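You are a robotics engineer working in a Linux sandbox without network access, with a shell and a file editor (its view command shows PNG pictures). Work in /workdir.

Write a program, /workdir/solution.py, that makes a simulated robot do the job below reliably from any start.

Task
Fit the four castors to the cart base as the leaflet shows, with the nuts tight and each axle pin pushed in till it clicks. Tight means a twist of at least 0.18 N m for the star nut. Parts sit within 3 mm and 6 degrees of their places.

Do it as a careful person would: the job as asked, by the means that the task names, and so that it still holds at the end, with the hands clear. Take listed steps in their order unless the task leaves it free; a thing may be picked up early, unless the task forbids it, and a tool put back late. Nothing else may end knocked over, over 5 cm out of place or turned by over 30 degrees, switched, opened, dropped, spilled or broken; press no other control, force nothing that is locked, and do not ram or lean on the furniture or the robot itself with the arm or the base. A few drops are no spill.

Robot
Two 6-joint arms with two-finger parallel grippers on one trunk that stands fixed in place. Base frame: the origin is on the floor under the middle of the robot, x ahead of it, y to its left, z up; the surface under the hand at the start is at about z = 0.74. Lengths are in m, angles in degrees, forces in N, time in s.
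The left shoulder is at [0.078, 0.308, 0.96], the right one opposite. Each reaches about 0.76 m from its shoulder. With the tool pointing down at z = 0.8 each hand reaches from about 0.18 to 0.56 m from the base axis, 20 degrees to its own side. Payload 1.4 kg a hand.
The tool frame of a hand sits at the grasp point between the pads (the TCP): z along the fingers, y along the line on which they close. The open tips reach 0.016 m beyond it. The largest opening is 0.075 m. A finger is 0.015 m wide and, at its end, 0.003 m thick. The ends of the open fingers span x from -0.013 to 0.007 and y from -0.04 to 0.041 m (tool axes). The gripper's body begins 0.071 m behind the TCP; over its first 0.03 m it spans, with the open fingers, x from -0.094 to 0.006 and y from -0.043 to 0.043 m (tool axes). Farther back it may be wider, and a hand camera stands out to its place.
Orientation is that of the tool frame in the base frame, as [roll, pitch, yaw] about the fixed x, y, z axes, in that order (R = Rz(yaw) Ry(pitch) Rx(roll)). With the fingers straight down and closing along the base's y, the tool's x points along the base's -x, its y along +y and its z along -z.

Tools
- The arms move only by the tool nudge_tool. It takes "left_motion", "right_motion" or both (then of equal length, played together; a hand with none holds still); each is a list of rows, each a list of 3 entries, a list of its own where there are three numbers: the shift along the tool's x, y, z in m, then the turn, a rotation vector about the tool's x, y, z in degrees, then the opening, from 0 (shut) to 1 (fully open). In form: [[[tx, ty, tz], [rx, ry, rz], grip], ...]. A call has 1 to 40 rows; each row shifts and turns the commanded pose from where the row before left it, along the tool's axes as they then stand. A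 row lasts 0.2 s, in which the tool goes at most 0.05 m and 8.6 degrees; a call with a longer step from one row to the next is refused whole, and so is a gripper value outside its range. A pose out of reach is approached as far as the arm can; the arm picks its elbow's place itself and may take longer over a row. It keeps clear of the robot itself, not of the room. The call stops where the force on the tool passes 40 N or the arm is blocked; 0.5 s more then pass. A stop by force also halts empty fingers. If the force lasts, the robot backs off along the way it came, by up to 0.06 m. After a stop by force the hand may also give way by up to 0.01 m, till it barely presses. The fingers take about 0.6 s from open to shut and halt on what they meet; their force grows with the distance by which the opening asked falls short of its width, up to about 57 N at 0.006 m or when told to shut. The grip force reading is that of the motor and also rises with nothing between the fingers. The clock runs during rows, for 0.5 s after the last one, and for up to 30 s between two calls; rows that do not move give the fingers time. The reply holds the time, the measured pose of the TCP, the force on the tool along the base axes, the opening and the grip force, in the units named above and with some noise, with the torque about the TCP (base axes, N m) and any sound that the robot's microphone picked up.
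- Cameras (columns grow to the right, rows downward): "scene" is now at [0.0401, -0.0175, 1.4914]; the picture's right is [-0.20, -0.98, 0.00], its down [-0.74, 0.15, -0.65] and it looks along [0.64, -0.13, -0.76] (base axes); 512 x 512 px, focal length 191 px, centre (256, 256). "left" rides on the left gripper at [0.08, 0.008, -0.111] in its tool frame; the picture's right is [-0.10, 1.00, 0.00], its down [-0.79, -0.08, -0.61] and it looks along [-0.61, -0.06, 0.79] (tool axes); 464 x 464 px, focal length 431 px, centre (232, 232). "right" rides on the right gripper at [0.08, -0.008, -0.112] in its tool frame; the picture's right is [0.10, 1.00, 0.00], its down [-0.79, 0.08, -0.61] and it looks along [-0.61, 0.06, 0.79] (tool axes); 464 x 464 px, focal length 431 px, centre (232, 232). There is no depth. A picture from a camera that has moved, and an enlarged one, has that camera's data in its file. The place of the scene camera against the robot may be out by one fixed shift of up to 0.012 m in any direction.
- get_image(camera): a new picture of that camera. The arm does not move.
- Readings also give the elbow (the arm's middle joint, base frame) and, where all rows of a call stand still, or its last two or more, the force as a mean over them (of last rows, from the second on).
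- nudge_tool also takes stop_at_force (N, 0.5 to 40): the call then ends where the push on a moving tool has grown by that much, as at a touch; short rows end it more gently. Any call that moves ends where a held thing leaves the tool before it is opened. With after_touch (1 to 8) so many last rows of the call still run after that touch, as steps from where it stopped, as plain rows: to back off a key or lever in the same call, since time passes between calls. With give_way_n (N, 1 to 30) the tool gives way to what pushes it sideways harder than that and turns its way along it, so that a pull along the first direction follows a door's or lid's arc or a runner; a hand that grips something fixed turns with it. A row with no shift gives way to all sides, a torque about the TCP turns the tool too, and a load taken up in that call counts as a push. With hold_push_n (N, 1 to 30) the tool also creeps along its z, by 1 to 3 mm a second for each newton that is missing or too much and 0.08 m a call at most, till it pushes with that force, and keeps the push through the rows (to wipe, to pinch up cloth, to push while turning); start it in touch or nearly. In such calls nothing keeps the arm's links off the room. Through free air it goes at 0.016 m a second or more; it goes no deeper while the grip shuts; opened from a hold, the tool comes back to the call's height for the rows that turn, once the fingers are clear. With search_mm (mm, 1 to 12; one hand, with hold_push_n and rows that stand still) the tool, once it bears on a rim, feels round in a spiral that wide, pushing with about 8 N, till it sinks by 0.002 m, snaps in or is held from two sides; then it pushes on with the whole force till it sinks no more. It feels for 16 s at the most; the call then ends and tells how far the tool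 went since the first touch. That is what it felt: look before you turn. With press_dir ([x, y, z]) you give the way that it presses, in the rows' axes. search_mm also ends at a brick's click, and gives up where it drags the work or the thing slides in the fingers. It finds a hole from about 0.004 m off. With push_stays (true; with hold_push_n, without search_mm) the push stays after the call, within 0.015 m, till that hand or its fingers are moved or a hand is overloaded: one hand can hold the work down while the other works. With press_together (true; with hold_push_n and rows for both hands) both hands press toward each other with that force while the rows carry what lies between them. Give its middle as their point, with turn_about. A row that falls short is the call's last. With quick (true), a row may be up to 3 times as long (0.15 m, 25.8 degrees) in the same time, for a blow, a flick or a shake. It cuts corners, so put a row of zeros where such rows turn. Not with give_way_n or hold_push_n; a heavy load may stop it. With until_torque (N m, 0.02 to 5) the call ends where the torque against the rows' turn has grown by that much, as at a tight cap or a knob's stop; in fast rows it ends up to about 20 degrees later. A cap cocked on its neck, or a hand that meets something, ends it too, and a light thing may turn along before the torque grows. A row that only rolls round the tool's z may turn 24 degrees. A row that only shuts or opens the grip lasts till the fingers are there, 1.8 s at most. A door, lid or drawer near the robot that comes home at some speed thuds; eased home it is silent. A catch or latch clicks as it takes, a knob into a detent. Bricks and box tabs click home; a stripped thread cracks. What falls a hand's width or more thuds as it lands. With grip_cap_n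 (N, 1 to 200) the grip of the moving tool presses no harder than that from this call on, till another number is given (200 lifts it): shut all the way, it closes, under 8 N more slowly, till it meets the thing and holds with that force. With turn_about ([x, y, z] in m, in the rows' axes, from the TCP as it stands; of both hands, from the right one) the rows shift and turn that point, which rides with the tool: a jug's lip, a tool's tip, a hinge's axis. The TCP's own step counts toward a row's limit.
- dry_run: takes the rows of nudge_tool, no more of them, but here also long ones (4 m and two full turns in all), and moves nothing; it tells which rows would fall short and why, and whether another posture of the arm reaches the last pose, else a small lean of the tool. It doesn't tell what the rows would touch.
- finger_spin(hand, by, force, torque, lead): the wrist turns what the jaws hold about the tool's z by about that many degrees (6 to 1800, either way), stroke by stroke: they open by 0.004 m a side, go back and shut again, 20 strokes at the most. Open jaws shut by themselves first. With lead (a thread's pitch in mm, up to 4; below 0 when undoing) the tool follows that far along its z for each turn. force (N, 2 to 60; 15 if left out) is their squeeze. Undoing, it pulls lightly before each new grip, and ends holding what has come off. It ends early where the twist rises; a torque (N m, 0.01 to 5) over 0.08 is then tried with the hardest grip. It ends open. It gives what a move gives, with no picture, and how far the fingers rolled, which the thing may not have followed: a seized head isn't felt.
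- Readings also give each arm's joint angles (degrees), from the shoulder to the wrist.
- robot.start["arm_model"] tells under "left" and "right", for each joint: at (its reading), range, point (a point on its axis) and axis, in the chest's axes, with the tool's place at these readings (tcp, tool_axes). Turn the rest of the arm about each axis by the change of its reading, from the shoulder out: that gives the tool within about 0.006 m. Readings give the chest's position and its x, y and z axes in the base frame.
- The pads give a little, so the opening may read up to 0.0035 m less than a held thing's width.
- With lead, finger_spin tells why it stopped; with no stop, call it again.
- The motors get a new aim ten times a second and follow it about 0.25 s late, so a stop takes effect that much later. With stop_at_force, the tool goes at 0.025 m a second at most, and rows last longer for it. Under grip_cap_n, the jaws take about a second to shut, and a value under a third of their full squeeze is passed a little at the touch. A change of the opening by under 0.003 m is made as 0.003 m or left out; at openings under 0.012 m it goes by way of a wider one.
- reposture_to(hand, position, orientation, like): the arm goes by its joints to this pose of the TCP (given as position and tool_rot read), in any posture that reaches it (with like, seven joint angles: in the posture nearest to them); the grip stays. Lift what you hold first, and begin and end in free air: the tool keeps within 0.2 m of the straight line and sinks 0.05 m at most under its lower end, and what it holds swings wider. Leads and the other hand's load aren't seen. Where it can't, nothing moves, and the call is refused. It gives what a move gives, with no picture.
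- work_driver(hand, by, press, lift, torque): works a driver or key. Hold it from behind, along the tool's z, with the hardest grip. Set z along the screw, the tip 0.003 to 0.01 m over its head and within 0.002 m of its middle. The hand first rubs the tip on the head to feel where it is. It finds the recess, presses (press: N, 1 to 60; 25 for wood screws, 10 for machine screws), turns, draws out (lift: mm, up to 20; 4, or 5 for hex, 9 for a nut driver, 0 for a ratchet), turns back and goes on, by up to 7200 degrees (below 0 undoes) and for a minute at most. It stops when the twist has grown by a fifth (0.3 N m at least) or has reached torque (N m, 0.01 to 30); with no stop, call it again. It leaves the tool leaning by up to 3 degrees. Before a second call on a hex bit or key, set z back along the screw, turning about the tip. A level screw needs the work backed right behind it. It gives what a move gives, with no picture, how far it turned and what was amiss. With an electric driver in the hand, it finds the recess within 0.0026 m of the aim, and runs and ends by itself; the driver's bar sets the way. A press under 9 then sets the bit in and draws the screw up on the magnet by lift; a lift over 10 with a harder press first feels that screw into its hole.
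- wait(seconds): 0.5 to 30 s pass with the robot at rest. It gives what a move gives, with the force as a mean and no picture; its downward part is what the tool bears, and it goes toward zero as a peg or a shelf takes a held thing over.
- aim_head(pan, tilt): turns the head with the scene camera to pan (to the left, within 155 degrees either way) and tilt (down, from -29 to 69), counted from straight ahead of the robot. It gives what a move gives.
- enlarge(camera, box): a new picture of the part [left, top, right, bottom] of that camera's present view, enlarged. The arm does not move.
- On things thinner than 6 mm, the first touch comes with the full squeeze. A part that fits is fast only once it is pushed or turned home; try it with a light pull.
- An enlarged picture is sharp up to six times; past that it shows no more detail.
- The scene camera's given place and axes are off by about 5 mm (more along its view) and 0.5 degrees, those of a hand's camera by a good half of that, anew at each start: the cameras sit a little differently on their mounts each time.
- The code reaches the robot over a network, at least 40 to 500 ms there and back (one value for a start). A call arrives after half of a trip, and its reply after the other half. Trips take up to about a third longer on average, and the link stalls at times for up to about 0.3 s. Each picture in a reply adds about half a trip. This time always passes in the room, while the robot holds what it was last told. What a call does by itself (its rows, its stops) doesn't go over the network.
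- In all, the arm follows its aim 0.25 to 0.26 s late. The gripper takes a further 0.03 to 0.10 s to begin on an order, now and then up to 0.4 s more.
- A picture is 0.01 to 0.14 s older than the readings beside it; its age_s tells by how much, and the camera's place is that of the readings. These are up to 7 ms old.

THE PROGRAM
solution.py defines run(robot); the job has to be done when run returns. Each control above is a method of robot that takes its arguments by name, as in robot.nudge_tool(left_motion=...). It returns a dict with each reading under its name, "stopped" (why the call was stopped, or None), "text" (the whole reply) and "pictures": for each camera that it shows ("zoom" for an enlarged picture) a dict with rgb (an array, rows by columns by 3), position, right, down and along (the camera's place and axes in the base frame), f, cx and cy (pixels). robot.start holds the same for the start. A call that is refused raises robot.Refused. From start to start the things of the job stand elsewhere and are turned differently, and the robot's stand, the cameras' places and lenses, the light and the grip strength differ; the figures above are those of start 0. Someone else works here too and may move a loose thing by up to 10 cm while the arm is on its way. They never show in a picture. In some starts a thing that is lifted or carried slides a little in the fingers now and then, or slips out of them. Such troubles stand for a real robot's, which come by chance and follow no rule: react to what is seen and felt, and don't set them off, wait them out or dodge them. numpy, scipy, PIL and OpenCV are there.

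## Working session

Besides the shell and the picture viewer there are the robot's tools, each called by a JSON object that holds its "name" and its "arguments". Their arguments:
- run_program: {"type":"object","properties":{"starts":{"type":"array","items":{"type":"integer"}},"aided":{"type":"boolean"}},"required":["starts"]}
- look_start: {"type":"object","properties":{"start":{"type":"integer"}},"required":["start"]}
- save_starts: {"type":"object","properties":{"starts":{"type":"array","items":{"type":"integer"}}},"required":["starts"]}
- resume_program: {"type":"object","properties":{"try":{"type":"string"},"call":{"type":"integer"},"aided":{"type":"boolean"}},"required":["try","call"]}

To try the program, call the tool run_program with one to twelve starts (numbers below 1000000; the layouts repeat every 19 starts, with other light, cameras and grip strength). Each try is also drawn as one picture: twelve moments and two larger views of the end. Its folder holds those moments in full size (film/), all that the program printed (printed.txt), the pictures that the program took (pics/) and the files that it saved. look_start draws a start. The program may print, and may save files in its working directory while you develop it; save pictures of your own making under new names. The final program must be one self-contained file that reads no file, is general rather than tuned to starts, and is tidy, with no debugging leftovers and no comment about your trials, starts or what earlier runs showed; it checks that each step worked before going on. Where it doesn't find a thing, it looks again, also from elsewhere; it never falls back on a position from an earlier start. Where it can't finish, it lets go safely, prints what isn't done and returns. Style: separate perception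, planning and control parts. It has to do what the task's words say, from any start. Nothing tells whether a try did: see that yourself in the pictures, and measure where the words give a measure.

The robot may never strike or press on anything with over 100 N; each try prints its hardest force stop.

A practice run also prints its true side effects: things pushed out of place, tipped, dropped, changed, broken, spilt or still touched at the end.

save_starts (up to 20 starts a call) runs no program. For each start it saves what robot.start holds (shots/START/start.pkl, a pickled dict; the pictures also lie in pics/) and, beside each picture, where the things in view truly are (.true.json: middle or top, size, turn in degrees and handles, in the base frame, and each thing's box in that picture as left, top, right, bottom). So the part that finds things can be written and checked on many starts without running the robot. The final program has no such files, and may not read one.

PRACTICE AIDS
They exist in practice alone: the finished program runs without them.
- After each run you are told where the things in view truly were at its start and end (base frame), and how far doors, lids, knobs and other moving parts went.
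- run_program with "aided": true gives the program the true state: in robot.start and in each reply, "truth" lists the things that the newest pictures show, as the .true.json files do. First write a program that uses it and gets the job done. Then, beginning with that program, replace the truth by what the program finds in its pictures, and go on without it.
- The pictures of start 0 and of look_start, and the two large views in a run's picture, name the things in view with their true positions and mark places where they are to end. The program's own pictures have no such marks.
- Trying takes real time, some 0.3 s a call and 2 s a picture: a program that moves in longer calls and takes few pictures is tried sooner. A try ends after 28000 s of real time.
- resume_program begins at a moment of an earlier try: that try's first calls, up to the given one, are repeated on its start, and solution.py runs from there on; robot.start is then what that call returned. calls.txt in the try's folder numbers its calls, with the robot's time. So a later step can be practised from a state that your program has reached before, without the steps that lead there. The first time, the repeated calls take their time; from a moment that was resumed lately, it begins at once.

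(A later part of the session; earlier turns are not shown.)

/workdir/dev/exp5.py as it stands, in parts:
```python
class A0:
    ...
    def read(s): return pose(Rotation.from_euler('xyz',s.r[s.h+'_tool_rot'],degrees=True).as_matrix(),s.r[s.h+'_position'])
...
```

{"name": "run_program", "arguments": {"starts": [134,135,136,137,138,139,140,141,142,143,144,145]}}

```text
start 134: the program ran to its end; ended at 2311 s after 1514 calls; force stops 0; side effects: none; picture: runs/028_start134/film.png
truly, at the start (base frame, m): cart base middle [0.554, -0.107, 0.773], turned -90.0 degrees; bumper pad middle [0.374, 0.283, 0.753], turned 80.0 degrees; castor fork middle [0.392, 0.16, 0.771], turned -90.0 degrees; castor wheel middle [0.392, -0.301, 0.776], turned -90.0 degrees; bumper pad middle [0.474, 0.298, 0.753], turned -90.0 degrees; castor fork middle [0.474, 0.16, 0.771], turned -90.0 degrees; castor wheel middle [0.474, -0.301, 0.776], turned -90.0 degrees; bumper pad middle [0.556, 0.298, 0.753], turned -90.0 degrees; castor fork middle [0.556, 0.16, 0.771], turned -90.0 degrees; castor wheel middle [0.556, -0.301, 0.776], turned -90.0 degrees; bumper pad middle [0.638, 0.298, 0.753], turned -90.0 degrees; castor fork middle [0.638, 0.16, 0.771], turned -90.0 degrees; castor wheel middle [0.638, -0.301, 0.776], turned -90.0 degrees; star nut middle [0.375, -0.432, 0.757], turned -42.0 degrees; axle pin middle [0.397, -0.385, 0.763], turned -90.0 degrees; star nut middle [0.518, -0.456, 0.757], turned -34.0 degrees
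truly, at the end (base frame, m): cart base middle [0.427, -0.108, 0.773], turned -89.0 degrees; bumper pad middle [0.506, -0.204, 0.779], turned 90.0 degrees; castor fork middle [0.507, -0.209, 0.805], turned 90.0 degrees; castor wheel middle [0.506, -0.234, 0.817], turned -90.0 degrees; bumper pad middle [0.504, -0.009, 0.779], turned -90.0 degrees; castor fork middle [0.504, -0.005, 0.805], turned -89.0 degrees; castor wheel middle [0.504, 0.02, 0.817], turned -89.0 degrees; bumper pad middle [0.35, -0.205, 0.779], turned -90.0 degrees; castor fork middle [0.35, -0.211, 0.805], turned 90.0 degrees; castor wheel middle [0.35, -0.236, 0.817], turned -90.0 degrees; bumper pad middle [0.348, -0.012, 0.779], turned -89.0 degrees; castor fork middle [0.348, -0.007, 0.805], turned -88.0 degrees; castor wheel middle [0.348, 0.018, 0.817], turned -88.0 degrees; star nut middle [0.506, -0.174, 0.795], turned -16.0 degrees; star nut middle [0.35, -0.175, 0.795], turned 145.0 degrees; star nut middle [0.505, -0.04, 0.795], turned 91.0 degrees
pad:++++ fork:++++ nut:++++ wheel:++++ pin:++++ effort 63 1514 calls 4617 s

start 135: the program ran to its end; ended at 1656 s after 1109 calls; force stops 0; side effects: none; picture: runs/028_start135/film.png
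truly, at the start (base frame, m): cart base middle [0.554, 0.081, 0.773], turned 85.0 degrees; bumper pad middle [0.392, 0.448, 0.753], turned -90.0 degrees; castor fork middle [0.392, 0.31, 0.771], turned -90.0 degrees; castor wheel middle [0.392, -0.151, 0.776], turned -90.0 degrees; bumper pad middle [0.474, 0.448, 0.753], turned -90.0 degrees; castor fork middle [0.474, 0.31, 0.771], turned -90.0 degrees; castor wheel middle [0.474, -0.151, 0.776], turned -90.0 degrees; bumper pad middle [0.556, 0.448, 0.753], turned -90.0 degrees; castor fork middle [0.556, 0.31, 0.771], turned -90.0 degrees; castor wheel middle [0.556, -0.151, 0.776], turned -90.0 degrees; bumper pad middle [0.656, 0.413, 0.753], turned 172.0 degrees; castor fork middle [0.638, 0.31, 0.771], turned -90.0 degrees; castor wheel middle [0.638, -0.151, 0.776], turned -90.0 degrees; star nut middle [0.434, -0.364, 0.757], turned 140.0 degrees; axle pin middle [0.397, -0.235, 0.763], turned -90.0 degrees; star nut middle [0.52, -0.401, 0.748], turned 77.0 degrees
truly, at the end (base frame, m): cart base middle [0.404, 0.086, 0.773], turned 90.0 degrees; bumper pad middle [0.481, -0.011, 0.779], turned 90.0 degrees; castor fork middle [0.481, -0.016, 0.805], turned 91.0 degrees; castor wheel middle [0.392, -0.151, 0.776], turned -90.0 degrees; bumper pad middle [0.482, 0.183, 0.779], turned -91.0 degrees; castor fork middle [0.482, 0.187, 0.805], turned -89.0 degrees; castor wheel middle [0.474, -0.151, 0.776], turned -90.0 degrees; bumper pad middle [0.324, -0.011, 0.779], turned -90.0 degrees; castor fork middle [0.326, -0.016, 0.805], turned 89.0 degrees; castor wheel middle [0.556, -0.151, 0.776], turned -90.0 degrees; bumper pad middle [0.327, 0.184, 0.779], turned 90.0 degrees; castor fork middle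 [0.327, 0.189, 0.805], turned -91.0 degrees; castor wheel middle [0.638, -0.151, 0.776], turned -92.0 degrees; star nut middle [0.482, 0.153, 0.795], turned 172.0 degrees; axle pin middle [0.397, -0.236, 0.763], turned -88.0 degrees; star nut middle [0.325, 0.019, 0.795], turned -63.0 degrees
FAILED things look different from near by
pad:++++ fork:++++ nut:++-+ wheel:---- pin:---- effort 99 1109 calls 3305 s

start 136: the program ran to its end; ended at 2491 s after 1620 calls; force stops 0; side effects: none; picture: runs/028_start136/film.png
truly, at the start (base frame, m): cart base middle [0.543, -0.077, 0.773], turned -89.0 degrees; bumper pad middle [0.385, 0.299, 0.753], turned -89.0 degrees; castor fork middle [0.387, 0.161, 0.771], turned -89.0 degrees; castor wheel middle [0.394, -0.3, 0.776], turned -89.0 degrees; bumper pad middle [0.467, 0.3, 0.753], turned -89.0 degrees; castor fork middle [0.469, 0.162, 0.771], turned -89.0 degrees; castor wheel middle [0.476, -0.298, 0.776], turned -89.0 degrees; bumper pad middle [0.549, 0.301, 0.753], turned -89.0 degrees; castor fork middle [0.551, 0.163, 0.771], turned -89.0 degrees; castor wheel middle [0.558, -0.297, 0.776], turned -89.0 degrees; bumper pad middle [0.63, 0.303, 0.753], turned -89.0 degrees; castor fork middle [0.633, 0.165, 0.771], turned -89.0 degrees; castor wheel middle [0.64, -0.296, 0.776], turned -89.0 degrees; star nut middle [0.556, -0.459, 0.757], turned 126.0 degrees; axle pin middle [0.4, -0.384, 0.763], turned -89.0 degrees; star nut middle [0.348, -0.307, 0.757], turned -46.0 degrees
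truly, at the end (base frame, m): cart base middle [0.41, -0.1, 0.773], turned -91.0 degrees; bumper pad middle [0.486, -0.198, 0.779], turned 89.0 degrees; castor fork middle [0.487, -0.203, 0.805], turned 89.0 degrees; castor wheel middle [0.486, -0.228, 0.817], turned -91.0 degrees; bumper pad middle [0.491, -0.004, 0.779], turned 89.0 degrees; castor fork middle [0.49, 0.0, 0.805], turned -91.0 degrees; castor wheel middle [0.491, 0.025, 0.817], turned -91.0 degrees; bumper pad middle [0.331, -0.195, 0.779], turned 89.0 degrees; castor fork middle [0.331, -0.2, 0.805], turned 89.0 degrees; castor wheel middle [0.33, -0.225, 0.817], turned -91.0 degrees; bumper pad middle [0.335, -0.001, 0.779], turned 89.0 degrees; castor fork middle [0.334, 0.004, 0.805], turned -91.0 degrees; castor wheel middle [0.336, 0.029, 0.817], turned -91.0 degrees; star nut middle [0.331, -0.165, 0.795], turned 42.0 degrees; star nut middle [0.487, -0.168, 0.795], turned -51.0 degrees; star nut middle [0.49, -0.034, 0.795], turned -14.0 degrees
pad:++++ fork:++++ nut:++++ wheel:++++ pin:++++ effort 80 1620 calls 4970 s

start 137: the program ran to its end; ended at 2119 s after 1456 calls; force stops 0; side effects: none; picture: runs/028_start137/film.png
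truly, at the start (base frame, m): cart base middle [0.545, -0.03, 0.773], turned -90.0 degrees; bumper pad middle [0.369, 0.346, 0.753], turned -150.0 degrees; castor fork middle [0.392, 0.21, 0.771], turned -90.0 degrees; castor wheel middle [0.392, -0.251, 0.776], turned -90.0 degrees; bumper pad middle [0.474, 0.348, 0.753], turned -90.0 degrees; castor fork middle [0.474, 0.21, 0.771], turned -90.0 degrees; castor wheel middle [0.474, -0.251, 0.776], turned -90.0 degrees; bumper pad middle [0.556, 0.348, 0.753], turned -90.0 degrees; castor fork middle [0.556, 0.21, 0.771], turned -90.0 degrees; castor wheel middle [0.556, -0.251, 0.776], turned -90.0 degrees; castor fork middle [0.638, 0.21, 0.771], turned -90.0 degrees; castor wheel middle [0.638, -0.251, 0.776], turned -90.0 degrees; star nut middle [0.349, -0.508, 0.748], turned 155.0 degrees; axle pin middle [0.397, -0.335, 0.763], turned -90.0 degrees; star nut middle [0.365, -0.44, 0.757], turned 155.0 degrees; axle pin middle [0.479, -0.335, 0.763], turned -90.0 degrees
truly, at the end (base frame, m): cart base middle [0.427, -0.016, 0.773], turned -93.0 degrees; bumper pad middle [0.501, -0.117, 0.779], turned -93.0 degrees; castor fork middle [0.501, -0.122, 0.805], turned 87.0 degrees; castor wheel middle [0.499, -0.147, 0.817], turned -93.0 degrees; bumper pad middle [0.51, 0.077, 0.779], turned 87.0 degrees; castor fork middle [0.509, 0.083, 0.805], turned -93.0 degrees; castor wheel middle [0.511, 0.108, 0.817], turned -93.0 degrees; bumper pad middle [0.345, -0.108, 0.779], turned 87.0 degrees; castor fork middle [0.345, -0.114, 0.805], turned 88.0 degrees; castor wheel middle [0.343, -0.139, 0.817], turned -92.0 degrees; bumper pad middle [0.354, 0.085, 0.779], turned -92.0 degrees; castor fork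 middle [0.353, 0.089, 0.805], turned -93.0 degrees; castor wheel middle [0.355, 0.114, 0.817], turned -93.0 degrees; star nut middle [0.502, -0.086, 0.795], turned -162.0 degrees; star nut middle [0.508, 0.047, 0.795], turned -162.0 degrees; star nut middle [0.346, -0.079, 0.795], turned 86.0 degrees
pad:++++ fork:++++ nut:++++ wheel:++++ pin:++++ effort 67 1456 calls 4284 s

start 138: the program ran to its end; ended at 2675 s after 2023 calls; force stops 0; side effects: none; picture: runs/028_start138/film.png
truly, at the start (base frame, m): cart base middle [0.545, -0.03, 0.773], turned -90.0 degrees; bumper pad middle [0.368, 0.331, 0.753], turned -9.0 degrees; castor fork middle [0.392, 0.21, 0.771], turned -90.0 degrees; castor wheel middle [0.392, -0.251, 0.776], turned -90.0 degrees; bumper pad middle [0.474, 0.348, 0.753], turned -90.0 degrees; castor fork middle [0.474, 0.21, 0.771], turned -90.0 degrees; castor wheel middle [0.474, -0.251, 0.776], turned -90.0 degrees; bumper pad middle [0.556, 0.348, 0.753], turned -90.0 degrees; castor fork middle [0.556, 0.21, 0.771], turned -90.0 degrees; castor wheel middle [0.556, -0.251, 0.776], turned -90.0 degrees; bumper pad middle [0.638, 0.348, 0.753], turned -90.0 degrees; castor fork middle [0.638, 0.21, 0.771], turned -90.0 degrees; castor wheel middle [0.638, -0.251, 0.776], turned -90.0 degrees; star nut middle [0.429, -0.451, 0.757], turned -33.0 degrees; axle pin middle [0.397, -0.335, 0.763], turned -90.0 degrees; star nut middle [0.431, -0.51, 0.748], turned -137.0 degrees
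truly, at the end (base frame, m): cart base middle [0.415, -0.029, 0.773], turned -91.0 degrees; bumper pad middle [0.49, -0.127, 0.779], turned -91.0 degrees; castor fork middle [0.491, -0.133, 0.805], turned 89.0 degrees; castor wheel middle [0.49, -0.158, 0.817], turned -91.0 degrees; bumper pad middle [0.495, 0.066, 0.779], turned -91.0 degrees; castor fork middle [0.494, 0.072, 0.805], turned -91.0 degrees; castor wheel middle [0.495, 0.097, 0.817], turned -91.0 degrees; bumper pad middle [0.335, -0.124, 0.779], turned -91.0 degrees; castor fork middle [0.335, -0.13, 0.805], turned 89.0 degrees; castor wheel middle [0.334, -0.155, 0.817], turned -91.0 degrees; bumper pad middle [0.339, 0.069, 0.779], turned -91.0 degrees; castor fork middle [0.338, 0.074, 0.805], turned -91.0 degrees; castor wheel middle [0.339, 0.099, 0.817], turned 90.0 degrees; star nut middle [0.491, -0.098, 0.795], turned -4.0 degrees; star nut middle [0.494, 0.036, 0.795], turned -120.0 degrees; star nut middle [0.335, -0.095, 0.795], turned -49.0 degrees
pad:++++ fork:++++ nut:++++ wheel:++++ pin:++++ effort 117 2023 calls 5396 s

start 139: the program ran to its end; ended at 2505 s after 1722 calls; force stops 0; side effects: none; picture: runs/028_start139/film.png
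truly, at the start (base frame, m): cart base middle [0.545, -0.08, 0.773], turned -90.0 degrees; bumper pad middle [0.392, 0.298, 0.753], turned -90.0 degrees; castor fork middle [0.392, 0.16, 0.771], turned -90.0 degrees; castor wheel middle [0.392, -0.301, 0.776], turned -90.0 degrees; bumper pad middle [0.474, 0.298, 0.753], turned -90.0 degrees; castor fork middle [0.474, 0.16, 0.771], turned -90.0 degrees; castor wheel middle [0.474, -0.301, 0.776], turned -90.0 degrees; bumper pad middle [0.556, 0.298, 0.753], turned -90.0 degrees; castor fork middle [0.556, 0.16, 0.771], turned -90.0 degrees; castor wheel middle [0.556, -0.301, 0.776], turned -90.0 degrees; bumper pad middle [0.67, 0.305, 0.753], turned 94.0 degrees; castor fork middle [0.638, 0.16, 0.771], turned -90.0 degrees; castor wheel middle [0.638, -0.301, 0.776], turned -90.0 degrees; star nut middle [0.384, -0.428, 0.757], turned 66.0 degrees; axle pin middle [0.397, -0.385, 0.763], turned -90.0 degrees; star nut middle [0.455, -0.42, 0.757], turned 12.0 degrees
truly, at the end (base frame, m): cart base middle [0.426, -0.083, 0.773], turned -90.0 degrees; bumper pad middle [0.504, -0.18, 0.779], turned 90.0 degrees; castor fork middle [0.505, -0.185, 0.805], turned 90.0 degrees; castor wheel middle [0.504, -0.21, 0.817], turned -90.0 degrees; bumper pad middle [0.503, 0.014, 0.779], turned -90.0 degrees; castor fork middle [0.503, 0.02, 0.805], turned -90.0 degrees; castor wheel middle [0.504, 0.045, 0.817], turned -90.0 degrees; bumper pad middle [0.349, -0.181, 0.779], turned -90.0 degrees; castor fork middle [0.348, -0.186, 0.805], turned 90.0 degrees; castor wheel middle [0.347, -0.211, 0.817], turned -90.0 degrees; bumper pad middle [0.348, 0.013, 0.779], turned 90.0 degrees; castor fork middle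 [0.347, 0.019, 0.805], turned -90.0 degrees; castor wheel middle [0.348, 0.044, 0.817], turned -90.0 degrees; star nut middle [0.504, -0.149, 0.795], turned 111.0 degrees; star nut middle [0.348, -0.15, 0.795], turned -7.0 degrees; axle pin middle [0.495, 0.045, 0.818], turned -90.0 degrees
pad:++++ fork:++++ nut:++++ wheel:++++ pin:++++ effort 73 1722 calls 4897 s

start 140: the program ran to its end; ended at 2295 s after 1656 calls; force stops 0; side effects: none; picture: runs/028_start140/film.png
truly, at the start (base frame, m): cart base middle [0.55, 0.024, 0.773], turned -91.0 degrees; bumper pad middle [0.401, 0.404, 0.753], turned -91.0 degrees; castor fork middle [0.4, 0.266, 0.771], turned -91.0 degrees; castor wheel middle [0.394, -0.195, 0.776], turned -91.0 degrees; bumper pad middle [0.483, 0.403, 0.753], turned -91.0 degrees; castor fork middle [0.482, 0.265, 0.771], turned -91.0 degrees; castor wheel middle [0.476, -0.196, 0.776], turned -91.0 degrees; bumper pad middle [0.565, 0.402, 0.753], turned -91.0 degrees; castor fork middle [0.564, 0.264, 0.771], turned -91.0 degrees; castor wheel middle [0.558, -0.197, 0.776], turned -91.0 degrees; bumper pad middle [0.647, 0.401, 0.753], turned -91.0 degrees; castor fork middle [0.646, 0.263, 0.771], turned -91.0 degrees; castor wheel middle [0.64, -0.198, 0.776], turned -91.0 degrees; star nut middle [0.388, -0.459, 0.748], turned 170.0 degrees; axle pin middle [0.398, -0.279, 0.763], turned -91.0 degrees; star nut middle [0.338, -0.434, 0.748], turned -98.0 degrees
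truly, at the end (base frame, m): cart base middle [0.433, 0.026, 0.773], turned -90.0 degrees; bumper pad middle [0.512, -0.069, 0.779], turned 90.0 degrees; castor fork middle [0.513, -0.075, 0.805], turned 90.0 degrees; castor wheel middle [0.512, -0.1, 0.817], turned -89.0 degrees; bumper pad middle [0.511, 0.125, 0.779], turned 90.0 degrees; castor fork middle [0.51, 0.13, 0.805], turned -90.0 degrees; castor wheel middle [0.51, 0.155, 0.817], turned -90.0 degrees; bumper pad middle [0.357, -0.071, 0.779], turned 91.0 degrees; castor fork middle [0.356, -0.076, 0.805], turned 91.0 degrees; castor wheel middle [0.355, -0.101, 0.817], turned -89.0 degrees; bumper pad middle [0.355, 0.123, 0.779], turned 90.0 degrees; castor fork middle [0.355, 0.128, 0.805], turned -90.0 degrees; castor wheel middle [0.355, 0.153, 0.817], turned -90.0 degrees; star nut middle [0.511, 0.094, 0.795], turned -145.0 degrees; star nut middle [0.512, -0.04, 0.795], turned -58.0 degrees; star nut middle [0.356, -0.041, 0.795], turned 25.0 degrees
pad:++++ fork:++++ nut:++++ wheel:++++ pin:++++ effort 65 1656 calls 4779 s

start 141: the program ran to its end; ended at 2795 s after 1894 calls; force stops 0; side effects: none; picture: runs/028_start141/film.png
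truly, at the start (base frame, m): cart base middle [0.546, -0.028, 0.773], turned -90.0 degrees; bumper pad middle [0.356, 0.369, 0.753], turned 61.0 degrees; castor fork middle [0.395, 0.214, 0.771], turned -90.0 degrees; castor wheel middle [0.392, -0.247, 0.776], turned -90.0 degrees; bumper pad middle [0.478, 0.351, 0.753], turned -90.0 degrees; castor fork middle [0.477, 0.213, 0.771], turned -90.0 degrees; castor wheel middle [0.474, -0.248, 0.776], turned -90.0 degrees; bumper pad middle [0.56, 0.35, 0.753], turned -90.0 degrees; castor fork middle [0.559, 0.212, 0.771], turned -90.0 degrees; castor wheel middle [0.556, -0.248, 0.776], turned -90.0 degrees; bumper pad middle [0.676, 0.338, 0.753], turned 107.0 degrees; castor fork middle [0.641, 0.212, 0.771], turned -90.0 degrees; castor wheel middle [0.638, -0.249, 0.776], turned -90.0 degrees; star nut middle [0.449, -0.509, 0.748], turned 47.0 degrees; axle pin middle [0.396, -0.332, 0.763], turned -90.0 degrees; star nut middle [0.421, -0.429, 0.757], turned 52.0 degrees
truly, at the end (base frame, m): cart base middle [0.437, 0.001, 0.773], turned -89.0 degrees; bumper pad middle [0.516, -0.096, 0.779], turned 91.0 degrees; castor fork middle [0.517, -0.101, 0.805], turned 90.0 degrees; castor wheel middle [0.516, -0.126, 0.817], turned -90.0 degrees; bumper pad middle [0.515, 0.098, 0.779], turned 91.0 degrees; castor fork middle [0.513, 0.104, 0.805], turned -90.0 degrees; castor wheel middle [0.514, 0.129, 0.817], turned -89.0 degrees; bumper pad middle [0.361, -0.098, 0.779], turned 91.0 degrees; castor fork middle [0.361, -0.102, 0.805], turned 91.0 degrees; castor wheel middle [0.36, -0.127, 0.817], turned -89.0 degrees; bumper pad middle [0.358, 0.096, 0.779], turned 90.0 degrees; castor fork middle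 [0.358, 0.101, 0.805], turned -89.0 degrees; castor wheel middle [0.358, 0.126, 0.817], turned -89.0 degrees; star nut middle [0.514, 0.069, 0.795], turned 77.0 degrees; star nut middle [0.516, -0.065, 0.795], turned 79.0 degrees; star nut middle [0.36, -0.067, 0.795], turned -62.0 degrees
pad:++++ fork:++++ nut:++++ wheel:++++ pin:++++ effort 79 1894 calls 5491 s

start 142: the program ran to its end; ended at 2471 s after 1770 calls; force stops 0; side effects: none; picture: runs/028_start142/film.png
truly, at the start (base frame, m): cart base middle [0.545, -0.03, 0.773], turned -90.0 degrees; bumper pad middle [0.364, 0.333, 0.753], turned -159.0 degrees; castor fork middle [0.392, 0.21, 0.771], turned -90.0 degrees; castor wheel middle [0.392, -0.251, 0.776], turned -90.0 degrees; bumper pad middle [0.474, 0.348, 0.753], turned -90.0 degrees; castor fork middle [0.474, 0.21, 0.771], turned -90.0 degrees; castor wheel middle [0.474, -0.251, 0.776], turned -90.0 degrees; bumper pad middle [0.556, 0.348, 0.753], turned -90.0 degrees; castor fork middle [0.556, 0.21, 0.771], turned -90.0 degrees; castor wheel middle [0.556, -0.251, 0.776], turned -90.0 degrees; bumper pad middle [0.679, 0.34, 0.753], turned -62.0 degrees; castor fork middle [0.638, 0.21, 0.771], turned -90.0 degrees; castor wheel middle [0.638, -0.251, 0.776], turned -90.0 degrees; star nut middle [0.416, -0.395, 0.757], turned -14.0 degrees; axle pin middle [0.397, -0.335, 0.763], turned -90.0 degrees; star nut middle [0.4, -0.479, 0.749], turned 156.0 degrees
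truly, at the end (base frame, m): cart base middle [0.427, -0.024, 0.773], turned -90.0 degrees; bumper pad middle [0.506, -0.122, 0.779], turned 90.0 degrees; castor fork middle [0.506, -0.126, 0.805], turned 90.0 degrees; castor wheel middle [0.505, -0.151, 0.817], turned -90.0 degrees; bumper pad middle [0.505, 0.074, 0.779], turned -90.0 degrees; castor fork middle [0.504, 0.079, 0.805], turned -90.0 degrees; castor wheel middle [0.505, 0.104, 0.817], turned -90.0 degrees; bumper pad middle [0.35, -0.12, 0.779], turned -90.0 degrees; castor fork middle [0.35, -0.126, 0.805], turned 90.0 degrees; castor wheel middle [0.349, -0.151, 0.817], turned -90.0 degrees; bumper pad middle [0.349, 0.073, 0.779], turned -90.0 degrees; castor fork middle [0.348, 0.077, 0.805], turned -90.0 degrees; castor wheel middle [0.349, 0.102, 0.817], turned -90.0 degrees; star nut middle [0.349, -0.091, 0.795], turned 56.0 degrees; star nut middle [0.505, 0.043, 0.795], turned -157.0 degrees; star nut middle [0.505, -0.091, 0.795], turned -40.0 degrees
pad:++++ fork:++++ nut:++++ wheel:++++ pin:++++ effort 81 1770 calls 4968 s

start 143: the program ran to its end; ended at 3000 s after 1699 calls; force stops 0; side effects: none; picture: runs/028_start143/film.png
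truly, at the start (base frame, m): cart base middle [0.545, 0.07, 0.773], turned -90.0 degrees; bumper pad middle [0.392, 0.448, 0.753], turned -90.0 degrees; castor fork middle [0.392, 0.31, 0.771], turned -90.0 degrees; castor wheel middle [0.392, -0.151, 0.776], turned -90.0 degrees; bumper pad middle [0.474, 0.448, 0.753], turned -90.0 degrees; castor fork middle [0.474, 0.31, 0.771], turned -90.0 degrees; castor wheel middle [0.474, -0.151, 0.776], turned -90.0 degrees; bumper pad middle [0.556, 0.448, 0.753], turned -90.0 degrees; castor fork middle [0.556, 0.31, 0.771], turned -90.0 degrees; castor wheel middle [0.556, -0.151, 0.776], turned -90.0 degrees; bumper pad middle [0.684, 0.438, 0.753], turned -14.0 degrees; castor fork middle [0.638, 0.31, 0.771], turned -90.0 degrees; castor wheel middle [0.638, -0.151, 0.776], turned -90.0 degrees; star nut middle [0.476, -0.381, 0.749], turned -150.0 degrees; axle pin middle [0.397, -0.235, 0.763], turned -90.0 degrees; star nut middle [0.521, -0.288, 0.757], turned -46.0 degrees
truly, at the end (base frame, m): cart base middle [0.421, 0.089, 0.773], turned -90.0 degrees; bumper pad middle [0.499, -0.007, 0.779], turned 91.0 degrees; castor fork middle [0.499, -0.013, 0.805], turned 92.0 degrees; castor wheel middle [0.499, -0.038, 0.817], turned -89.0 degrees; bumper pad middle [0.498, 0.187, 0.779], turned 90.0 degrees; castor fork middle [0.498, 0.192, 0.805], turned -90.0 degrees; castor wheel middle [0.498, 0.217, 0.817], turned -90.0 degrees; bumper pad middle [0.343, -0.008, 0.779], turned -90.0 degrees; castor fork middle [0.343, -0.014, 0.805], turned 91.0 degrees; castor wheel middle [0.343, -0.039, 0.817], turned -89.0 degrees; bumper pad middle [0.342, 0.187, 0.779], turned -90.0 degrees; castor fork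 middle [0.342, 0.191, 0.805], turned -90.0 degrees; castor wheel middle [0.342, 0.216, 0.817], turned -90.0 degrees; star nut middle [0.499, 0.156, 0.795], turned -52.0 degrees; star nut middle [0.343, 0.022, 0.795], turned -1.0 degrees; star nut middle [0.499, 0.022, 0.795], turned -163.0 degrees
pad:++++ fork:++++ nut:++++ wheel:++++ pin:++++ effort 92 1699 calls 5970 s

start 144: the program ran to its end; ended at 2897 s after 1764 calls; force stops 0; side effects: none; picture: runs/028_start144/film.png
truly, at the start (base frame, m): cart base middle [0.545, -0.03, 0.773], turned -90.0 degrees; bumper pad middle [0.392, 0.348, 0.753], turned -90.0 degrees; castor fork middle [0.392, 0.21, 0.771], turned -90.0 degrees; castor wheel middle [0.392, -0.251, 0.776], turned -90.0 degrees; bumper pad middle [0.474, 0.348, 0.753], turned -90.0 degrees; castor fork middle [0.474, 0.21, 0.771], turned -90.0 degrees; castor wheel middle [0.474, -0.251, 0.776], turned -90.0 degrees; bumper pad middle [0.556, 0.348, 0.753], turned -90.0 degrees; castor fork middle [0.556, 0.21, 0.771], turned -90.0 degrees; castor wheel middle [0.556, -0.251, 0.776], turned -90.0 degrees; bumper pad middle [0.681, 0.315, 0.753], turned -179.0 degrees; castor fork middle [0.638, 0.21, 0.771], turned -90.0 degrees; castor wheel middle [0.638, -0.251, 0.776], turned -90.0 degrees; star nut middle [0.512, -0.469, 0.757], turned -43.0 degrees; axle pin middle [0.397, -0.335, 0.763], turned -90.0 degrees; star nut middle [0.412, -0.485, 0.748], turned -170.0 degrees
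truly, at the end (base frame, m): cart base middle [0.419, -0.031, 0.773], turned -91.0 degrees; bumper pad middle [0.496, -0.129, 0.779], turned -91.0 degrees; castor fork middle [0.495, -0.135, 0.805], turned 89.0 degrees; castor wheel middle [0.494, -0.16, 0.817], turned -91.0 degrees; bumper pad middle [0.499, 0.065, 0.779], turned -91.0 degrees; castor fork middle [0.498, 0.07, 0.805], turned -91.0 degrees; castor wheel middle [0.5, 0.095, 0.817], turned -91.0 degrees; bumper pad middle [0.339, -0.126, 0.779], turned 88.0 degrees; castor fork middle [0.339, -0.131, 0.805], turned 88.0 degrees; castor wheel middle [0.338, -0.156, 0.817], turned -92.0 degrees; bumper pad middle [0.344, 0.068, 0.779], turned 89.0 degrees; castor fork middle [0.343, 0.072, 0.805], turned -90.0 degrees; castor wheel middle [0.344, 0.097, 0.817], turned -90.0 degrees; star nut middle [0.498, 0.035, 0.795], turned -14.0 degrees; star nut middle [0.496, -0.099, 0.795], turned -137.0 degrees; star nut middle [0.34, -0.096, 0.795], turned 169.0 degrees
pad:++++ fork:++++ nut:++++ wheel:++++ pin:++++ effort 77 1764 calls 5561 s

start 145: the program ran to its end; ended at 2057 s after 1492 calls; force stops 0; side effects: none; picture: runs/028_start145/film.png
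truly, at the start (base frame, m): cart base middle [0.542, -0.05, 0.773], turned 95.0 degrees; bumper pad middle [0.359, 0.359, 0.753], turned 57.0 degrees; castor fork middle [0.392, 0.21, 0.771], turned -90.0 degrees; castor wheel middle [0.392, -0.251, 0.776], turned -90.0 degrees; bumper pad middle [0.474, 0.348, 0.753], turned -90.0 degrees; castor fork middle [0.474, 0.21, 0.771], turned -90.0 degrees; castor wheel middle [0.474, -0.251, 0.776], turned -90.0 degrees; bumper pad middle [0.556, 0.348, 0.753], turned -90.0 degrees; castor fork middle [0.556, 0.21, 0.771], turned -90.0 degrees; castor wheel middle [0.556, -0.251, 0.776], turned -90.0 degrees; bumper pad middle [0.638, 0.348, 0.753], turned -90.0 degrees; castor fork middle [0.638, 0.21, 0.771], turned -90.0 degrees; castor wheel middle [0.638, -0.251, 0.776], turned -90.0 degrees; star nut middle [0.421, -0.429, 0.757], turned 166.0 degrees; axle pin middle [0.397, -0.335, 0.763], turned -90.0 degrees; star nut middle [0.328, -0.46, 0.751], turned -59.0 degrees
truly, at the end (base frame, m): cart base middle [0.429, -0.019, 0.773], turned 89.0 degrees; bumper pad middle [0.506, -0.117, 0.779], turned 89.0 degrees; castor fork middle [0.506, -0.122, 0.805], turned 89.0 degrees; castor wheel middle [0.505, -0.147, 0.817], turned -91.0 degrees; bumper pad middle [0.508, 0.078, 0.779], turned 89.0 degrees; castor fork middle [0.508, 0.083, 0.805], turned -91.0 degrees; castor wheel middle [0.509, 0.108, 0.817], turned -91.0 degrees; bumper pad middle [0.349, -0.114, 0.779], turned 89.0 degrees; castor fork middle [0.349, -0.119, 0.805], turned 89.0 degrees; castor wheel middle [0.348, -0.144, 0.817], turned -91.0 degrees; bumper pad middle [0.352, 0.079, 0.779], turned 89.0 degrees; castor fork middle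 [0.352, 0.085, 0.805], turned -91.0 degrees; castor wheel middle [0.353, 0.11, 0.817], turned -91.0 degrees; star nut middle [0.508, 0.047, 0.795], turned -169.0 degrees; star nut middle [0.506, -0.087, 0.795], turned 85.0 degrees; star nut middle [0.35, -0.084, 0.795], turned -41.0 degrees
pad:++++ fork:++++ nut:++++ wheel:++++ pin:++++ effort 67 1492 calls 4277 s
```

```bash
cd /workdir && cat dev/audit.py | head -40; python3 dev/audit.py 028 2>&1 | cut -c1-260
```

```text
import re,glob,sys,numpy as np
from collections import defaultdict
run=sys.argv[1]
for f in sorted(glob.glob('runs/%s_*/log.txt'%run)):
    step=None;D=defaultdict(list);S=[]
    for l in open(f):
        w=l.split()
        if len(w)<2: continue
        if w[1]=='=====': step=w[2]
        if w[1]=='look' and step and any(x.startswith('base*') for x in w):
            k=dict(fork='pad',nut='fork',pin='wheel').get(step)
            v=[float(x.split(':')[1]) for x in w[2:] if k and x.startswith(k+':')]
            if v: D[k]+=[(min(v),w[0])]
        if w[1]=='survey' and step:
            k=step
            S.append(k+w[0]+' '.join(x.split(':')[1][1:] for x in w[2:] if x.startswith(k+':')))
    print(f[5:17],{k:(len(v),sorted(v)[:3]) for k,v in D.items()});print('     ',' | '.join(S)[:420])
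028_start134 {'pad': (3, [(0.68, '[344]'), (0.8, '[485]'), (0.82, '[413]')]), 'fork': (8, [(0.48, '[549]'), (0.5, '[925]'), (0.51, '[647]')]), 'wheel': (9, [(0.04, '[1441]'), (0.13, '[1497]'), (0.15, '[1316]')])}
      pad[279].79 .83 .85 .78 | fork[512].64 .78 .77 .77 | nut[1007].69 .66 .63 .71 | wheel[1197].67 .78 .78 .73 | pin[1514].69 .76 .79 .83
028_start135 {'pad': (4, [(0.63, '[305]'), (0.68, '[414]'), (0.71, '[260]')]), 'fork': (8, [(0.46, '[492]'), (0.54, '[456]'), (0.54, '[758]')])}
      pad[240].82 .83 .82 .83 | fork[441].72 .78 .70 .63 | nut[993].68 .62 .72 .76 | nut[1005].72 .63 .72 .77 | nut[1014].73 .64 .72 | nut[1038].73 .65 .72 | nut[1047].74 .64 .72 | nut[1082].74 .65 .71 | nut[1097].74 .65 .72
028_start136 {'pad': (4, [(0.67, '[383]'), (0.67, '[519]'), (0.71, '[344]')]), 'fork': (8, [(0.44, '[765]'), (0.46, '[669]'), (0.51, '[943]')]), 'wheel': (8, [(0.24, '[1596]'), (0.25, '[1545]'), (0.25, '[1603]')])}
      pad[325].86 .80 .80 .81 | fork[433].67 .62 .69 .65 | fork[632].72 .73 .68 .64 | nut[1138].64 .66 .64 .73 | wheel[1331].58 .74 .77 .74 | pin[1620].68 .74 .80 .83
028_start137 {'pad': (5, [(0.11, '[410]'), (0.63, '[457]'), (0.64, '[306]')]), 'fork': (8, [(0.52, '[745]'), (0.59, '[520]'), (0.59, '[766]')]), 'wheel': (8, [(0.13, '[1296]'), (0.23, '[1236]'), (0.27, '[1439]')])}
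      pad[260].81 .81 .83 .82 | fork[484].73 .84 .87 .79 | nut[979].59 .71 .69 .38 | wheel[1165].55 .61 .70 .76 | pin[1456].70 .76 .82 .86
028_start138 {'pad': (6, [(0.53, '[560]'), (0.67, '[719]'), (0.7, '[463]')]), 'fork': (12, [(0.4, '[1028]'), (0.44, '[989]'), (0.53, '[1144]')]), 'wheel': (13, [(0.18, '[1919]'), (0.19, '[1999]'), (0.2, '[1779]')])}
      pad[69].82 .84 .79 .83 | pad[292].82 .83 .79 .78 | pad[417].79 .83 .79 .81 | fork[746].86 .68 .79 .78 | nut[1386].55 .71 .46 .71 | wheel[1624].45 .56 .67 .63 | pin[1925].77 .83 .80 | pin[1940].77 .83 .82 | pin[2023].73 .76 .81 .83
028_start139 {'pad': (6, [(0.17, '[493]'), (0.63, '[502]'), (0.73, '[586]')]), 'fork': (9, [(0.49, '[721]'), (0.51, '[1116]'), (0.56, '[998]')]), 'wheel': (9, [(0.12, '[1705]'), (0.18, '[1700]'), (0.22, '[1640]')])}
      pad[399].81 .77 .79 .86 | fork[538].62 .61 .65 .69 | fork[684].72 .63 .77 .77 | nut[1219].51 .63 .75 .71 | wheel[1423].29 .60 .74 .74 | pin[1722].68 .75 .80 .83
028_start140 {'pad': (5, [(0.65, '[334]'), (0.68, '[294]'), (0.74, '[447]')]), 'fork': (8, [(0.5, '[979]'), (0.51, '[563]'), (0.56, '[861]')]), 'wheel': (9, [(0.12, '[1546]'), (0.13, '[1639]'), (0.15, '[1540]')])}
      pad[248].87 .82 .84 .80 | fork[548].73 .68 .81 .84 | nut[1062].67 .68 .73 .68 | wheel[1322].67 .69 .70 .76 | pin[1656].71 .78 .85 .83
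028_start141 {'pad': (4, [(0.46, '[525]'), (0.67, '[667]'), (0.71, '[466]')]), 'fork': (9, [(0.22, '[1136]'), (0.24, '[1157]'), (0.33, '[985]')]), 'wheel': (10, [(0.11, '[1797]'), (0.11, '[1877]'), (0.16, '[1869]')])}
      pad[420].79 .78 .82 .76 | fork[695].67 .85 .66 .63 | nut[1242].62 .63 .62 .69 | wheel[1538].58 .53 .69 .68 | pin[1894].66 .72 .79 .80
028_start142 {'pad': (5, [(0.53, '[482]'), (0.57, '[426]'), (0.62, '[374]')]), 'fork': (9, [(0.42, '[668]'), (0.48, '[1173]'), (0.51, '[1014]')]), 'wheel': (8, [(0.08, '[1753]'), (0.09, '[1598]'), (0.16, '[1726]')])}
      pad[328].78 .76 .77 .82 | fork[633].76 .75 .64 .66 | nut[1101].67 .64 .69 .58 | nut[1269].66 .65 .70 .59 | wheel[1468].44 .57 .70 .71 | pin[1770].69 .65 .82 .79
028_start143 {'pad': (6, [(0.13, '[263]'), (0.48, '[329]'), (0.7, '[385]')]), 'fork': (8, [(0.45, '[808]'), (0.49, '[503]'), (0.56, '[1004]')]), 'wheel': (6, [(0.36, '[1459]'), (0.37, '[1675]'), (0.44, '[1602]')])}
      pad[247].83 .81 .77 .82 | fork[460].75 .59 .71 .74 | nut[622].58 .74 .74 .73 | nut[947].67 .62 .67 | nut[956].68 .63 .68 | nut[1135].69 .64 .70 .64 | wheel[1333].69 .68 .68 .69 | pin[1699].69 .74 .77 .82
028_start144 {'pad': (4, [(0.68, '[547]'), (0.69, '[486]'), (0.82, '[662]')]), 'fork': (9, [(0.45, '[1193]'), (0.5, '[723]'), (0.52, '[765]')]), 'wheel': (7, [(0.18, '[1747]'), (0.19, '[1681]'), (0.21, '[1601]')])}
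      pad[439].78 .84 .83 .82 | fork[531].69 .72 .65 .79 | fork[707].82 .72 .83 .77 | nut[1012].63 .68 .76 .77 | nut[1275].65 .63 .70 .68 | wheel[1473].67 .53 .75 .71 | pin[1764].70 .75 .83 .85
028_start145 {'pad': (4, [(0.55, '[378]'), (0.75, '[338]'), (0.75, '[460]')]), 'fork': (8, [(0.51, '[652]'), (0.54, '[902]'), (0.57, '[778]')]), 'wheel': (7, [(0.08, '[1475]'), (0.18, '[1283]'), (0.24, '[1414]')])}
      pad[292].78 .82 .84 .82 | fork[487].80 .78 .70 .72 | nut[984].63 .66 .65 .69 | wheel[1215].55 .67 .70 .72 | pin[1492].75 .67 .81 .84
```

```bash
cd /workdir && cat dev/lg.sh; for s in 134 135 136 137 138 139 140 141 142 143 144 145; do echo "== $s: $(grep TROUBLE runs/028_start$s/log.txt | sed 's/\] TROUBLE//; s/\[//; s/the //g' | awk '{n=$1; $1=""; if($0==p){c++}else{if(p!="")printf "%s%s%s; ",f,p,(c>1?" x"c:""); p=$0;c=1;f=n}} END{printf "%s%s%s",f,p,(c>1?" x"c:"")}')"; done
```

```text
#!/bin/bash
# lg.sh RUN FROM TO [all] : log lines, without glide/feed unless all
awk -v a=$2 -v b=$3 '{n=substr($1,2)+0} n>=a && n<=b' /workdir/runs/$1/log.txt | if [ -z "$4" ]; then grep -vE "glide|feed|stops so far"; else grep -v "stops so far"; fi | python3 -c "
import sys,re
for l in sys.stdin:
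    l=l.rstrip()
    if ' look ' in l or ' survey ' in l:
        w=l.split();k=[x for x in w[2:] if '*' in x or x.startswith('base') or not ':' in x];o=[float(x.split(':')[1]) for x in w[2:] if ':' in x and x not in k]
        l=' '.join(w[:2]+k)+(' (%d others %.2f..%.2f)'%(len(o),min(o),max(o)) if o else '')
    l=re.sub(r' +',' ',l).replace('[ ','[').replace(' ]',']');l=re.sub(r'(\.\d\d)\d+',r'\1',l)
    print(l[:${W:-150}])
"
== 134: 
== 135: 986 fingers did not get hold of nut; 988 nut is no longer where it was x2; 998 hand was stopped on its way; 1009 nut is no longer where it was; 1028 fingers did not get hold of nut; 1033 nut is no longer where it was x2; 1062 fingers did not get hold of nut; 1072 things look different from near by; 1077 nut is no longer where it was x2; 1091 hand was stopped as it rose; 1106 things look different from near by
== 136: 426 hand was stopped on its way; 427 fork slipped out; 894 things look different from near by x2
== 137: 393 fingers did not get hold of fork; 414 pad had to be checked
== 138: 62 hand was stopped as it rose; 63 pad slipped out; 285 hand was stopped on its way; 286 pad slipped out; 688 fingers did not get hold of fork x2; 1805 fingers did not get hold of pin x2; 1919 base is no longer where it was x2; 1935 cart base is not in sight
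== 139: 497 pad had to be checked; 533 fork is no longer where it was; 1664 fingers did not get hold of pin
== 140: 1475 fingers did not get hold of pin x2
== 141: 568 fingers did not get hold of fork; 1472 fingers did not get hold of wheel x2
== 142: 1096 nut is no longer where it was; 1419 fingers did not get hold of wheel; 1624 fingers did not get hold of pin
== 143: 266 pad had to be checked; 616 nut is no longer where it was; 939 fingers did not get hold of nut; 942 nut is no longer where it was x2; 1626 fingers did not get hold of pin x2
== 144: 524 hand was stopped as it rose; 525 fork slipped out; 1007 nut is no longer where it was
== 145: 491 hand was stopped as it came near x2
```

```bash
cd /workdir && cat > dev/aud2.py <<'E'
import re,glob,sys
for f in sorted(glob.glob('runs/%s_*/log.txt'%sys.argv[1])):
    L=open(f).read().split('\n');tw=[];cur=[];sq=[]
    for l in L:
        if ' wrench ' in l: cur.append(float(l.split()[2]))
        elif cur and 'nut height' in l:
            tw.append('%.2f/h%.1f'%(sum(cur[-2:])/2,float(l.replace(']',' ').split()[-1])));cur=[]
        if 'squeezed' in l: sq.append(l.split()[3]+('c' if 'True' in l else '-'))
    crack=sum('crack' in l for l in L);thud=sum('thud' in l for l in L)
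    print(f[5:17],'twist',' '.join(tw),'| pins',' '.join(sq),'| crack',crack,'thud',thud)
E
python3 dev/aud2.py 028; W=170 dev/lg.sh 028_start135 950 1110 | grep -v "hover change\|stroke\|  end\|wrench\|resumed" | cut -c1-170 | head -90
```

```text
028_start134 twist 0.44/h0.6 0.42/h0.3 0.46/h0.3 0.45/h0.0 | pins 45.0c 45.4c 45.4c 45.4c | crack 0 thud 0
028_start135 twist 0.45/h0.4 0.48/h0.1 0.42/h1.6 -0.01/h0.8 0.46/h1.5 -0.12/h0.8 0.43/h1.4 | pins  | crack 0 thud 0
028_start136 twist 0.43/h0.4 0.46/h0.6 0.42/h0.5 0.42/h0.6 | pins 45.2c 44.9c 45.2c 45.2c | crack 0 thud 0
028_start137 twist 0.43/h0.6 0.45/h1.4 0.43/h0.7 0.45/h1.4 | pins 45.3c 45.3c 45.1c 45.3c | crack 0 thud 0
028_start138 twist 0.42/h0.7 0.44/h2.5 0.69/h0.2 0.43/h0.7 0.45/h1.7 0.57/h-0.5 | pins 45.3c 45.3c 45.3c 45.3c | crack 0 thud 0
028_start139 twist 0.46/h0.5 0.42/h0.0 0.47/h0.6 0.44/h1.5 0.55/h-1.1 | pins 45.2c 45.2c 45.2c 45.2c | crack 0 thud 0
028_start140 twist 0.43/h0.6 0.44/h0.9 0.43/h0.9 0.45/h0.8 | pins 45.2c 45.2c 45.2c 44.8c | crack 0 thud 0
028_start141 twist 0.44/h0.7 0.44/h1.9 0.60/h-0.3 0.48/h0.8 0.43/h-0.4 | pins 45.1c 45.1c 45.1c 45.1c | crack 0 thud 0
028_start142 twist 0.45/h1.0 0.45/h0.6 0.42/h0.5 0.43/h0.8 | pins 45.1c 45.3c 45.1c 45.1c | crack 0 thud 0
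028_start143 twist 0.43/h0.2 0.44/h0.1 0.46/h1.3 0.46/h0.5 | pins 45.3c 44.9c 45.3c 44.7c | crack 0 thud 0
028_start144 twist 0.42/h0.9 0.44/h1.5 0.56/h-0.1 0.45/h0.6 0.46/h0.9 | pins 45.2c 45.2c 45.2c 45.2- | crack 0 thud 0
028_start145 twist 0.43/h1.1 0.46/h0.8 0.44/h0.3 0.45/h0.5 | pins 45.0c 45.4c 45.2c 45.2c | crack 0 thud 0
[961] HEARD stopped in row 5 (right hand): the torque grew by the amount asked; the commanded pose is now the measured one ['stopped in row 5 (right hand): the torque gre
[961] end False turned 22 twist -0.07 u6 0.00 [-2.8 2.51 -0.12 0.13 0.89 0.]
[970] look base:0.81 nut*:0.59 (4 others 0.51..0.89)
[970] nut height 0.9 seen [0.3 0.17 1.43]
[970] ===== nut (-1, 1) [0.34 0.16]
[973] look nut*:0.70 (3 others 0.55..0.72)
[973] grab nut [0.77 -0.23 0.75] 10.1 ('right', 54, 0.02)
[975] look (1 others 0.07..0.07)
[980] look (2 others 0.23..0.33)
[984] gripped nut gap 0.0 short 2.3
[986] TROUBLE the fingers did not get hold of the nut
[988] adopt nut 1 1 [0.44 0.37 0.44 -0.03]
[988] look nut*:0.00 (3 others 0.04..0.28)
[988] TROUBLE the nut is no longer where it was
[993] adopt nut 1 0 [0.56 0.32 0.32 0.2 0.06 0. 0.]
[993] survey base:0.79 lost [] (21 others 0.42..0.87)
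[995] look nut*:0.70 (3 others 0.56..0.72)
[995] grab nut [0.77 -0.23 0.75] 13.4 ('right', 54, 0.02)
[997] adopt nut 1 1 [0.18 0.14 0.05 -0.07 0.03 0.03]
[997] look nut*:0.00
[997] TROUBLE the nut is no longer where it was
[998] HEARD stopped in row 22 (right hand): the arm was blocked; the commanded pose is now the measured one ['stopped in row 22 (right hand): the arm was blocked; the com
[998] TROUBLE the hand was stopped on its way
[1005] adopt nut 1 0 [0.46 0.42 0.37 0.17 0.04 0. 0.]
[1005] survey base:0.79 lost [] (21 others 0.44..0.87)
[1007] look nut*:0.71 (3 others 0.62..0.70)
[1007] grab nut [0.77 -0.23 0.75] 13.4 ('right', 54, 0.02)
[1009] adopt nut 1 1 [0.23 0.31 0.17 0.09 0.09 0.07 -0.09]
[1009] look nut*:0.00
[1009] TROUBLE the nut is no longer where it was
[1014] adopt nut 1 1 [0.37 0.36 0.2 0.15 0.13 0. 0.]
[1014] survey base:0.79 lost ['nut'] (20 others 0.44..0.87)
[1016] adopt nut 1 0 [0.53 0.36 0.44 0.41 0.33]
[1016] look nut*:0.71 (3 others 0.04..0.12)
[1016] grab nut [0.75 -0.13 0.75] 19.1 ('right', 54, 0.02)
[1018] look (2 others 0.08..0.18)
[1023] look (2 others 0.14..0.25)
[1026] gripped nut gap 41.8 short 7.4
[1028] TROUBLE the fingers did not get hold of the nut
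[1031] adopt nut 1 0 [0.41 0.35 0.47 0.3 0.01]
[1031] look nut*:0.44 (4 others 0.04..0.33)
[1031] grab nut [0.81 -0.21 0.75] inf None
[1031] stretch 5.1 right [-18. 70. 90.] 0.01 0.02 3.92
[1033] adopt nut 1 1 [0.17 0. 0. -0.05 0. 0.]
[1033] look nut*:0.00
[1033] TROUBLE the nut is no longer where it was
[1038] adopt nut 1 1 [0.37 0.3 0.33 0.19 -0.1 0. 0.]
[1038] survey base:0.79 lost ['nut'] (20 others 0.46..0.88)
[1040] adopt nut 1 0 [0.6 0.35 0.62]
[1040] look nut*:0.66 (3 others 0.00..0.23)
[1040] grab nut [0.75 -0.13 0.75] 25.8 ('right', 54, 0.02)
[1042] adopt nut 1 1 [0.23 0.18 0.13 0.12 0.1 0.07 0.]
[1042] look nut*:0.00 (1 others 0.61..0.61)
[1042] TROUBLE the nut is no longer where it was
[1047] adopt nut 1 1 [0.36 0.31 0.36 0.02 0.21 0. 0.]
[1047] survey base:0.79 lost ['nut'] (20 others 0.46..0.88)
[1049] adopt nut 1 0 [0.61]
[1049] look nut*:0.70 (3 others 0.56..0.65)
[1049] grab nut [0.77 -0.23 0.75] 14.3 ('right', 54, 0.02)
[1051] look (1 others 0.75..0.75)
[1056] look (1 others 0.29..0.29)
[1060] gripped nut gap 0.0 short 1.4
[1062] TROUBLE the fingers did not get hold of the nut
[1065] look nut*:0.70 (3 others 0.63..0.68)
[1065] grab nut [0.78 -0.23 0.75] inf None
[1065] stretch -0.2 right [0. 58. 90.] 0.01 0.05 7.29
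[1067] look nut*:0.60
[1072] adopt nut 1 0 [0.4 0.41 0.]
[1072] look nut*:0.61
[1072] TROUBLE things look different from near by
[1075] look nut*:0.53 (3 others 0.62..0.67)
[1075] grab nut [0.78 -0.22 0.74] inf None
[1075] stretch 0.4 right [18. 64. -50.] 0.02 0.05 6.98
[1077] adopt nut 1 1 [0.14 0.1 0.09 0.08 0.05 -0.15 -0.19]
[1077] look nut*:0.00
[1077] TROUBLE the nut is no longer where it was
[1082] adopt nut 1 1 [0.18 0.34 0.19 0.19 0.18 0. 0.]
[1082] survey base:0.79 lost ['nut'] (20 others 0.47..0.88)
[1084] adopt nut 1 0 [0.52]
[1084] look nut*:0.72 (3 others 0.47..0.63)
[1084] grab nut [0.78 -0.23 0.75] inf None
[1084] stretch 0.1 right [0. 58. 90.] 0.01 0.05 7.88
[1086] adopt nut 1 0 [0.4 0.14 0.13]
[1086] look nut*:0.61
[1089] HEARD stopped in row 2 (right hand): the arm was blocked; the commanded pose is now the measured one ['stopped in row 2 (right hand): the arm was blocked; the comm
[1090] adopt nut 1 1 [0. 0. 0. 0. -0.04 -0.19 -0.2]
[1090] look nut*:0.00
[1090] TROUBLE the nut is no longer where it was
[1091] HEARD stopped in row 2 (right hand): the arm was blocked; the commanded pose is now the measured one ['stopped in row 2 (right hand): the arm was blocked; the comm
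[1091] TROUBLE the hand was stopped as it rose
```

```bash
cd /workdir && cat dev/fv.sh; dev/fv.sh 4 330 028_start135:0973 0975 0980 0988 0995 0997 1016 1018 1067 1072 1086 1090; grep -h "blocked" runs/028_start135/log.txt | cut -c1-420 | head -3
```

```text
#!/bin/bash
# fv.sh COLS SIZE RUN:N N ...
cd /workdir; python3 - "$@" <<'P'
import sys,cv2,glob,numpy as np
cols,size=int(sys.argv[1]),int(sys.argv[2]);ims=[]
for a in sys.argv[3:]:
    if ':' in a: run,a=a.split(':')
    f=min(glob.glob('runs/%s/fits/*.jpg'%run),key=lambda f:abs(int(f[-8:-4])-int(a)))
    im=cv2.imread(f);im=cv2.resize(im,(size,size*im.shape[0]//im.shape[1]),interpolation=cv2.INTER_AREA)
    cv2.putText(im,run[-3:]+' '+f[-8:-4],(3,14),0,.45,(0,255,255));ims.append(im)
ims+=[ims[0]*0]*(-len(ims)%cols if len(ims)>cols else 0)
cv2.imwrite('pics/m.png',np.vstack([np.hstack(ims[i:i+cols]) for i in range(0,len(ims),cols)]))
P
[998] HEARD stopped in row 22 (right hand): the arm was blocked; the commanded pose is now the measured one ['stopped in row 22 (right hand): the arm was blocked; the commanded pose is now the measured one']
[1089] HEARD stopped in row 2 (right hand): the arm was blocked; the commanded pose is now the measured one ['stopped in row 2 (right hand): the arm was blocked; the commanded pose is now the measured one']
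[1091] HEARD stopped in row 2 (right hand): the arm was blocked; the commanded pose is now the measured one ['stopped in row 2 (right hand): the arm was blocked; the commanded pose is now the measured one']
```

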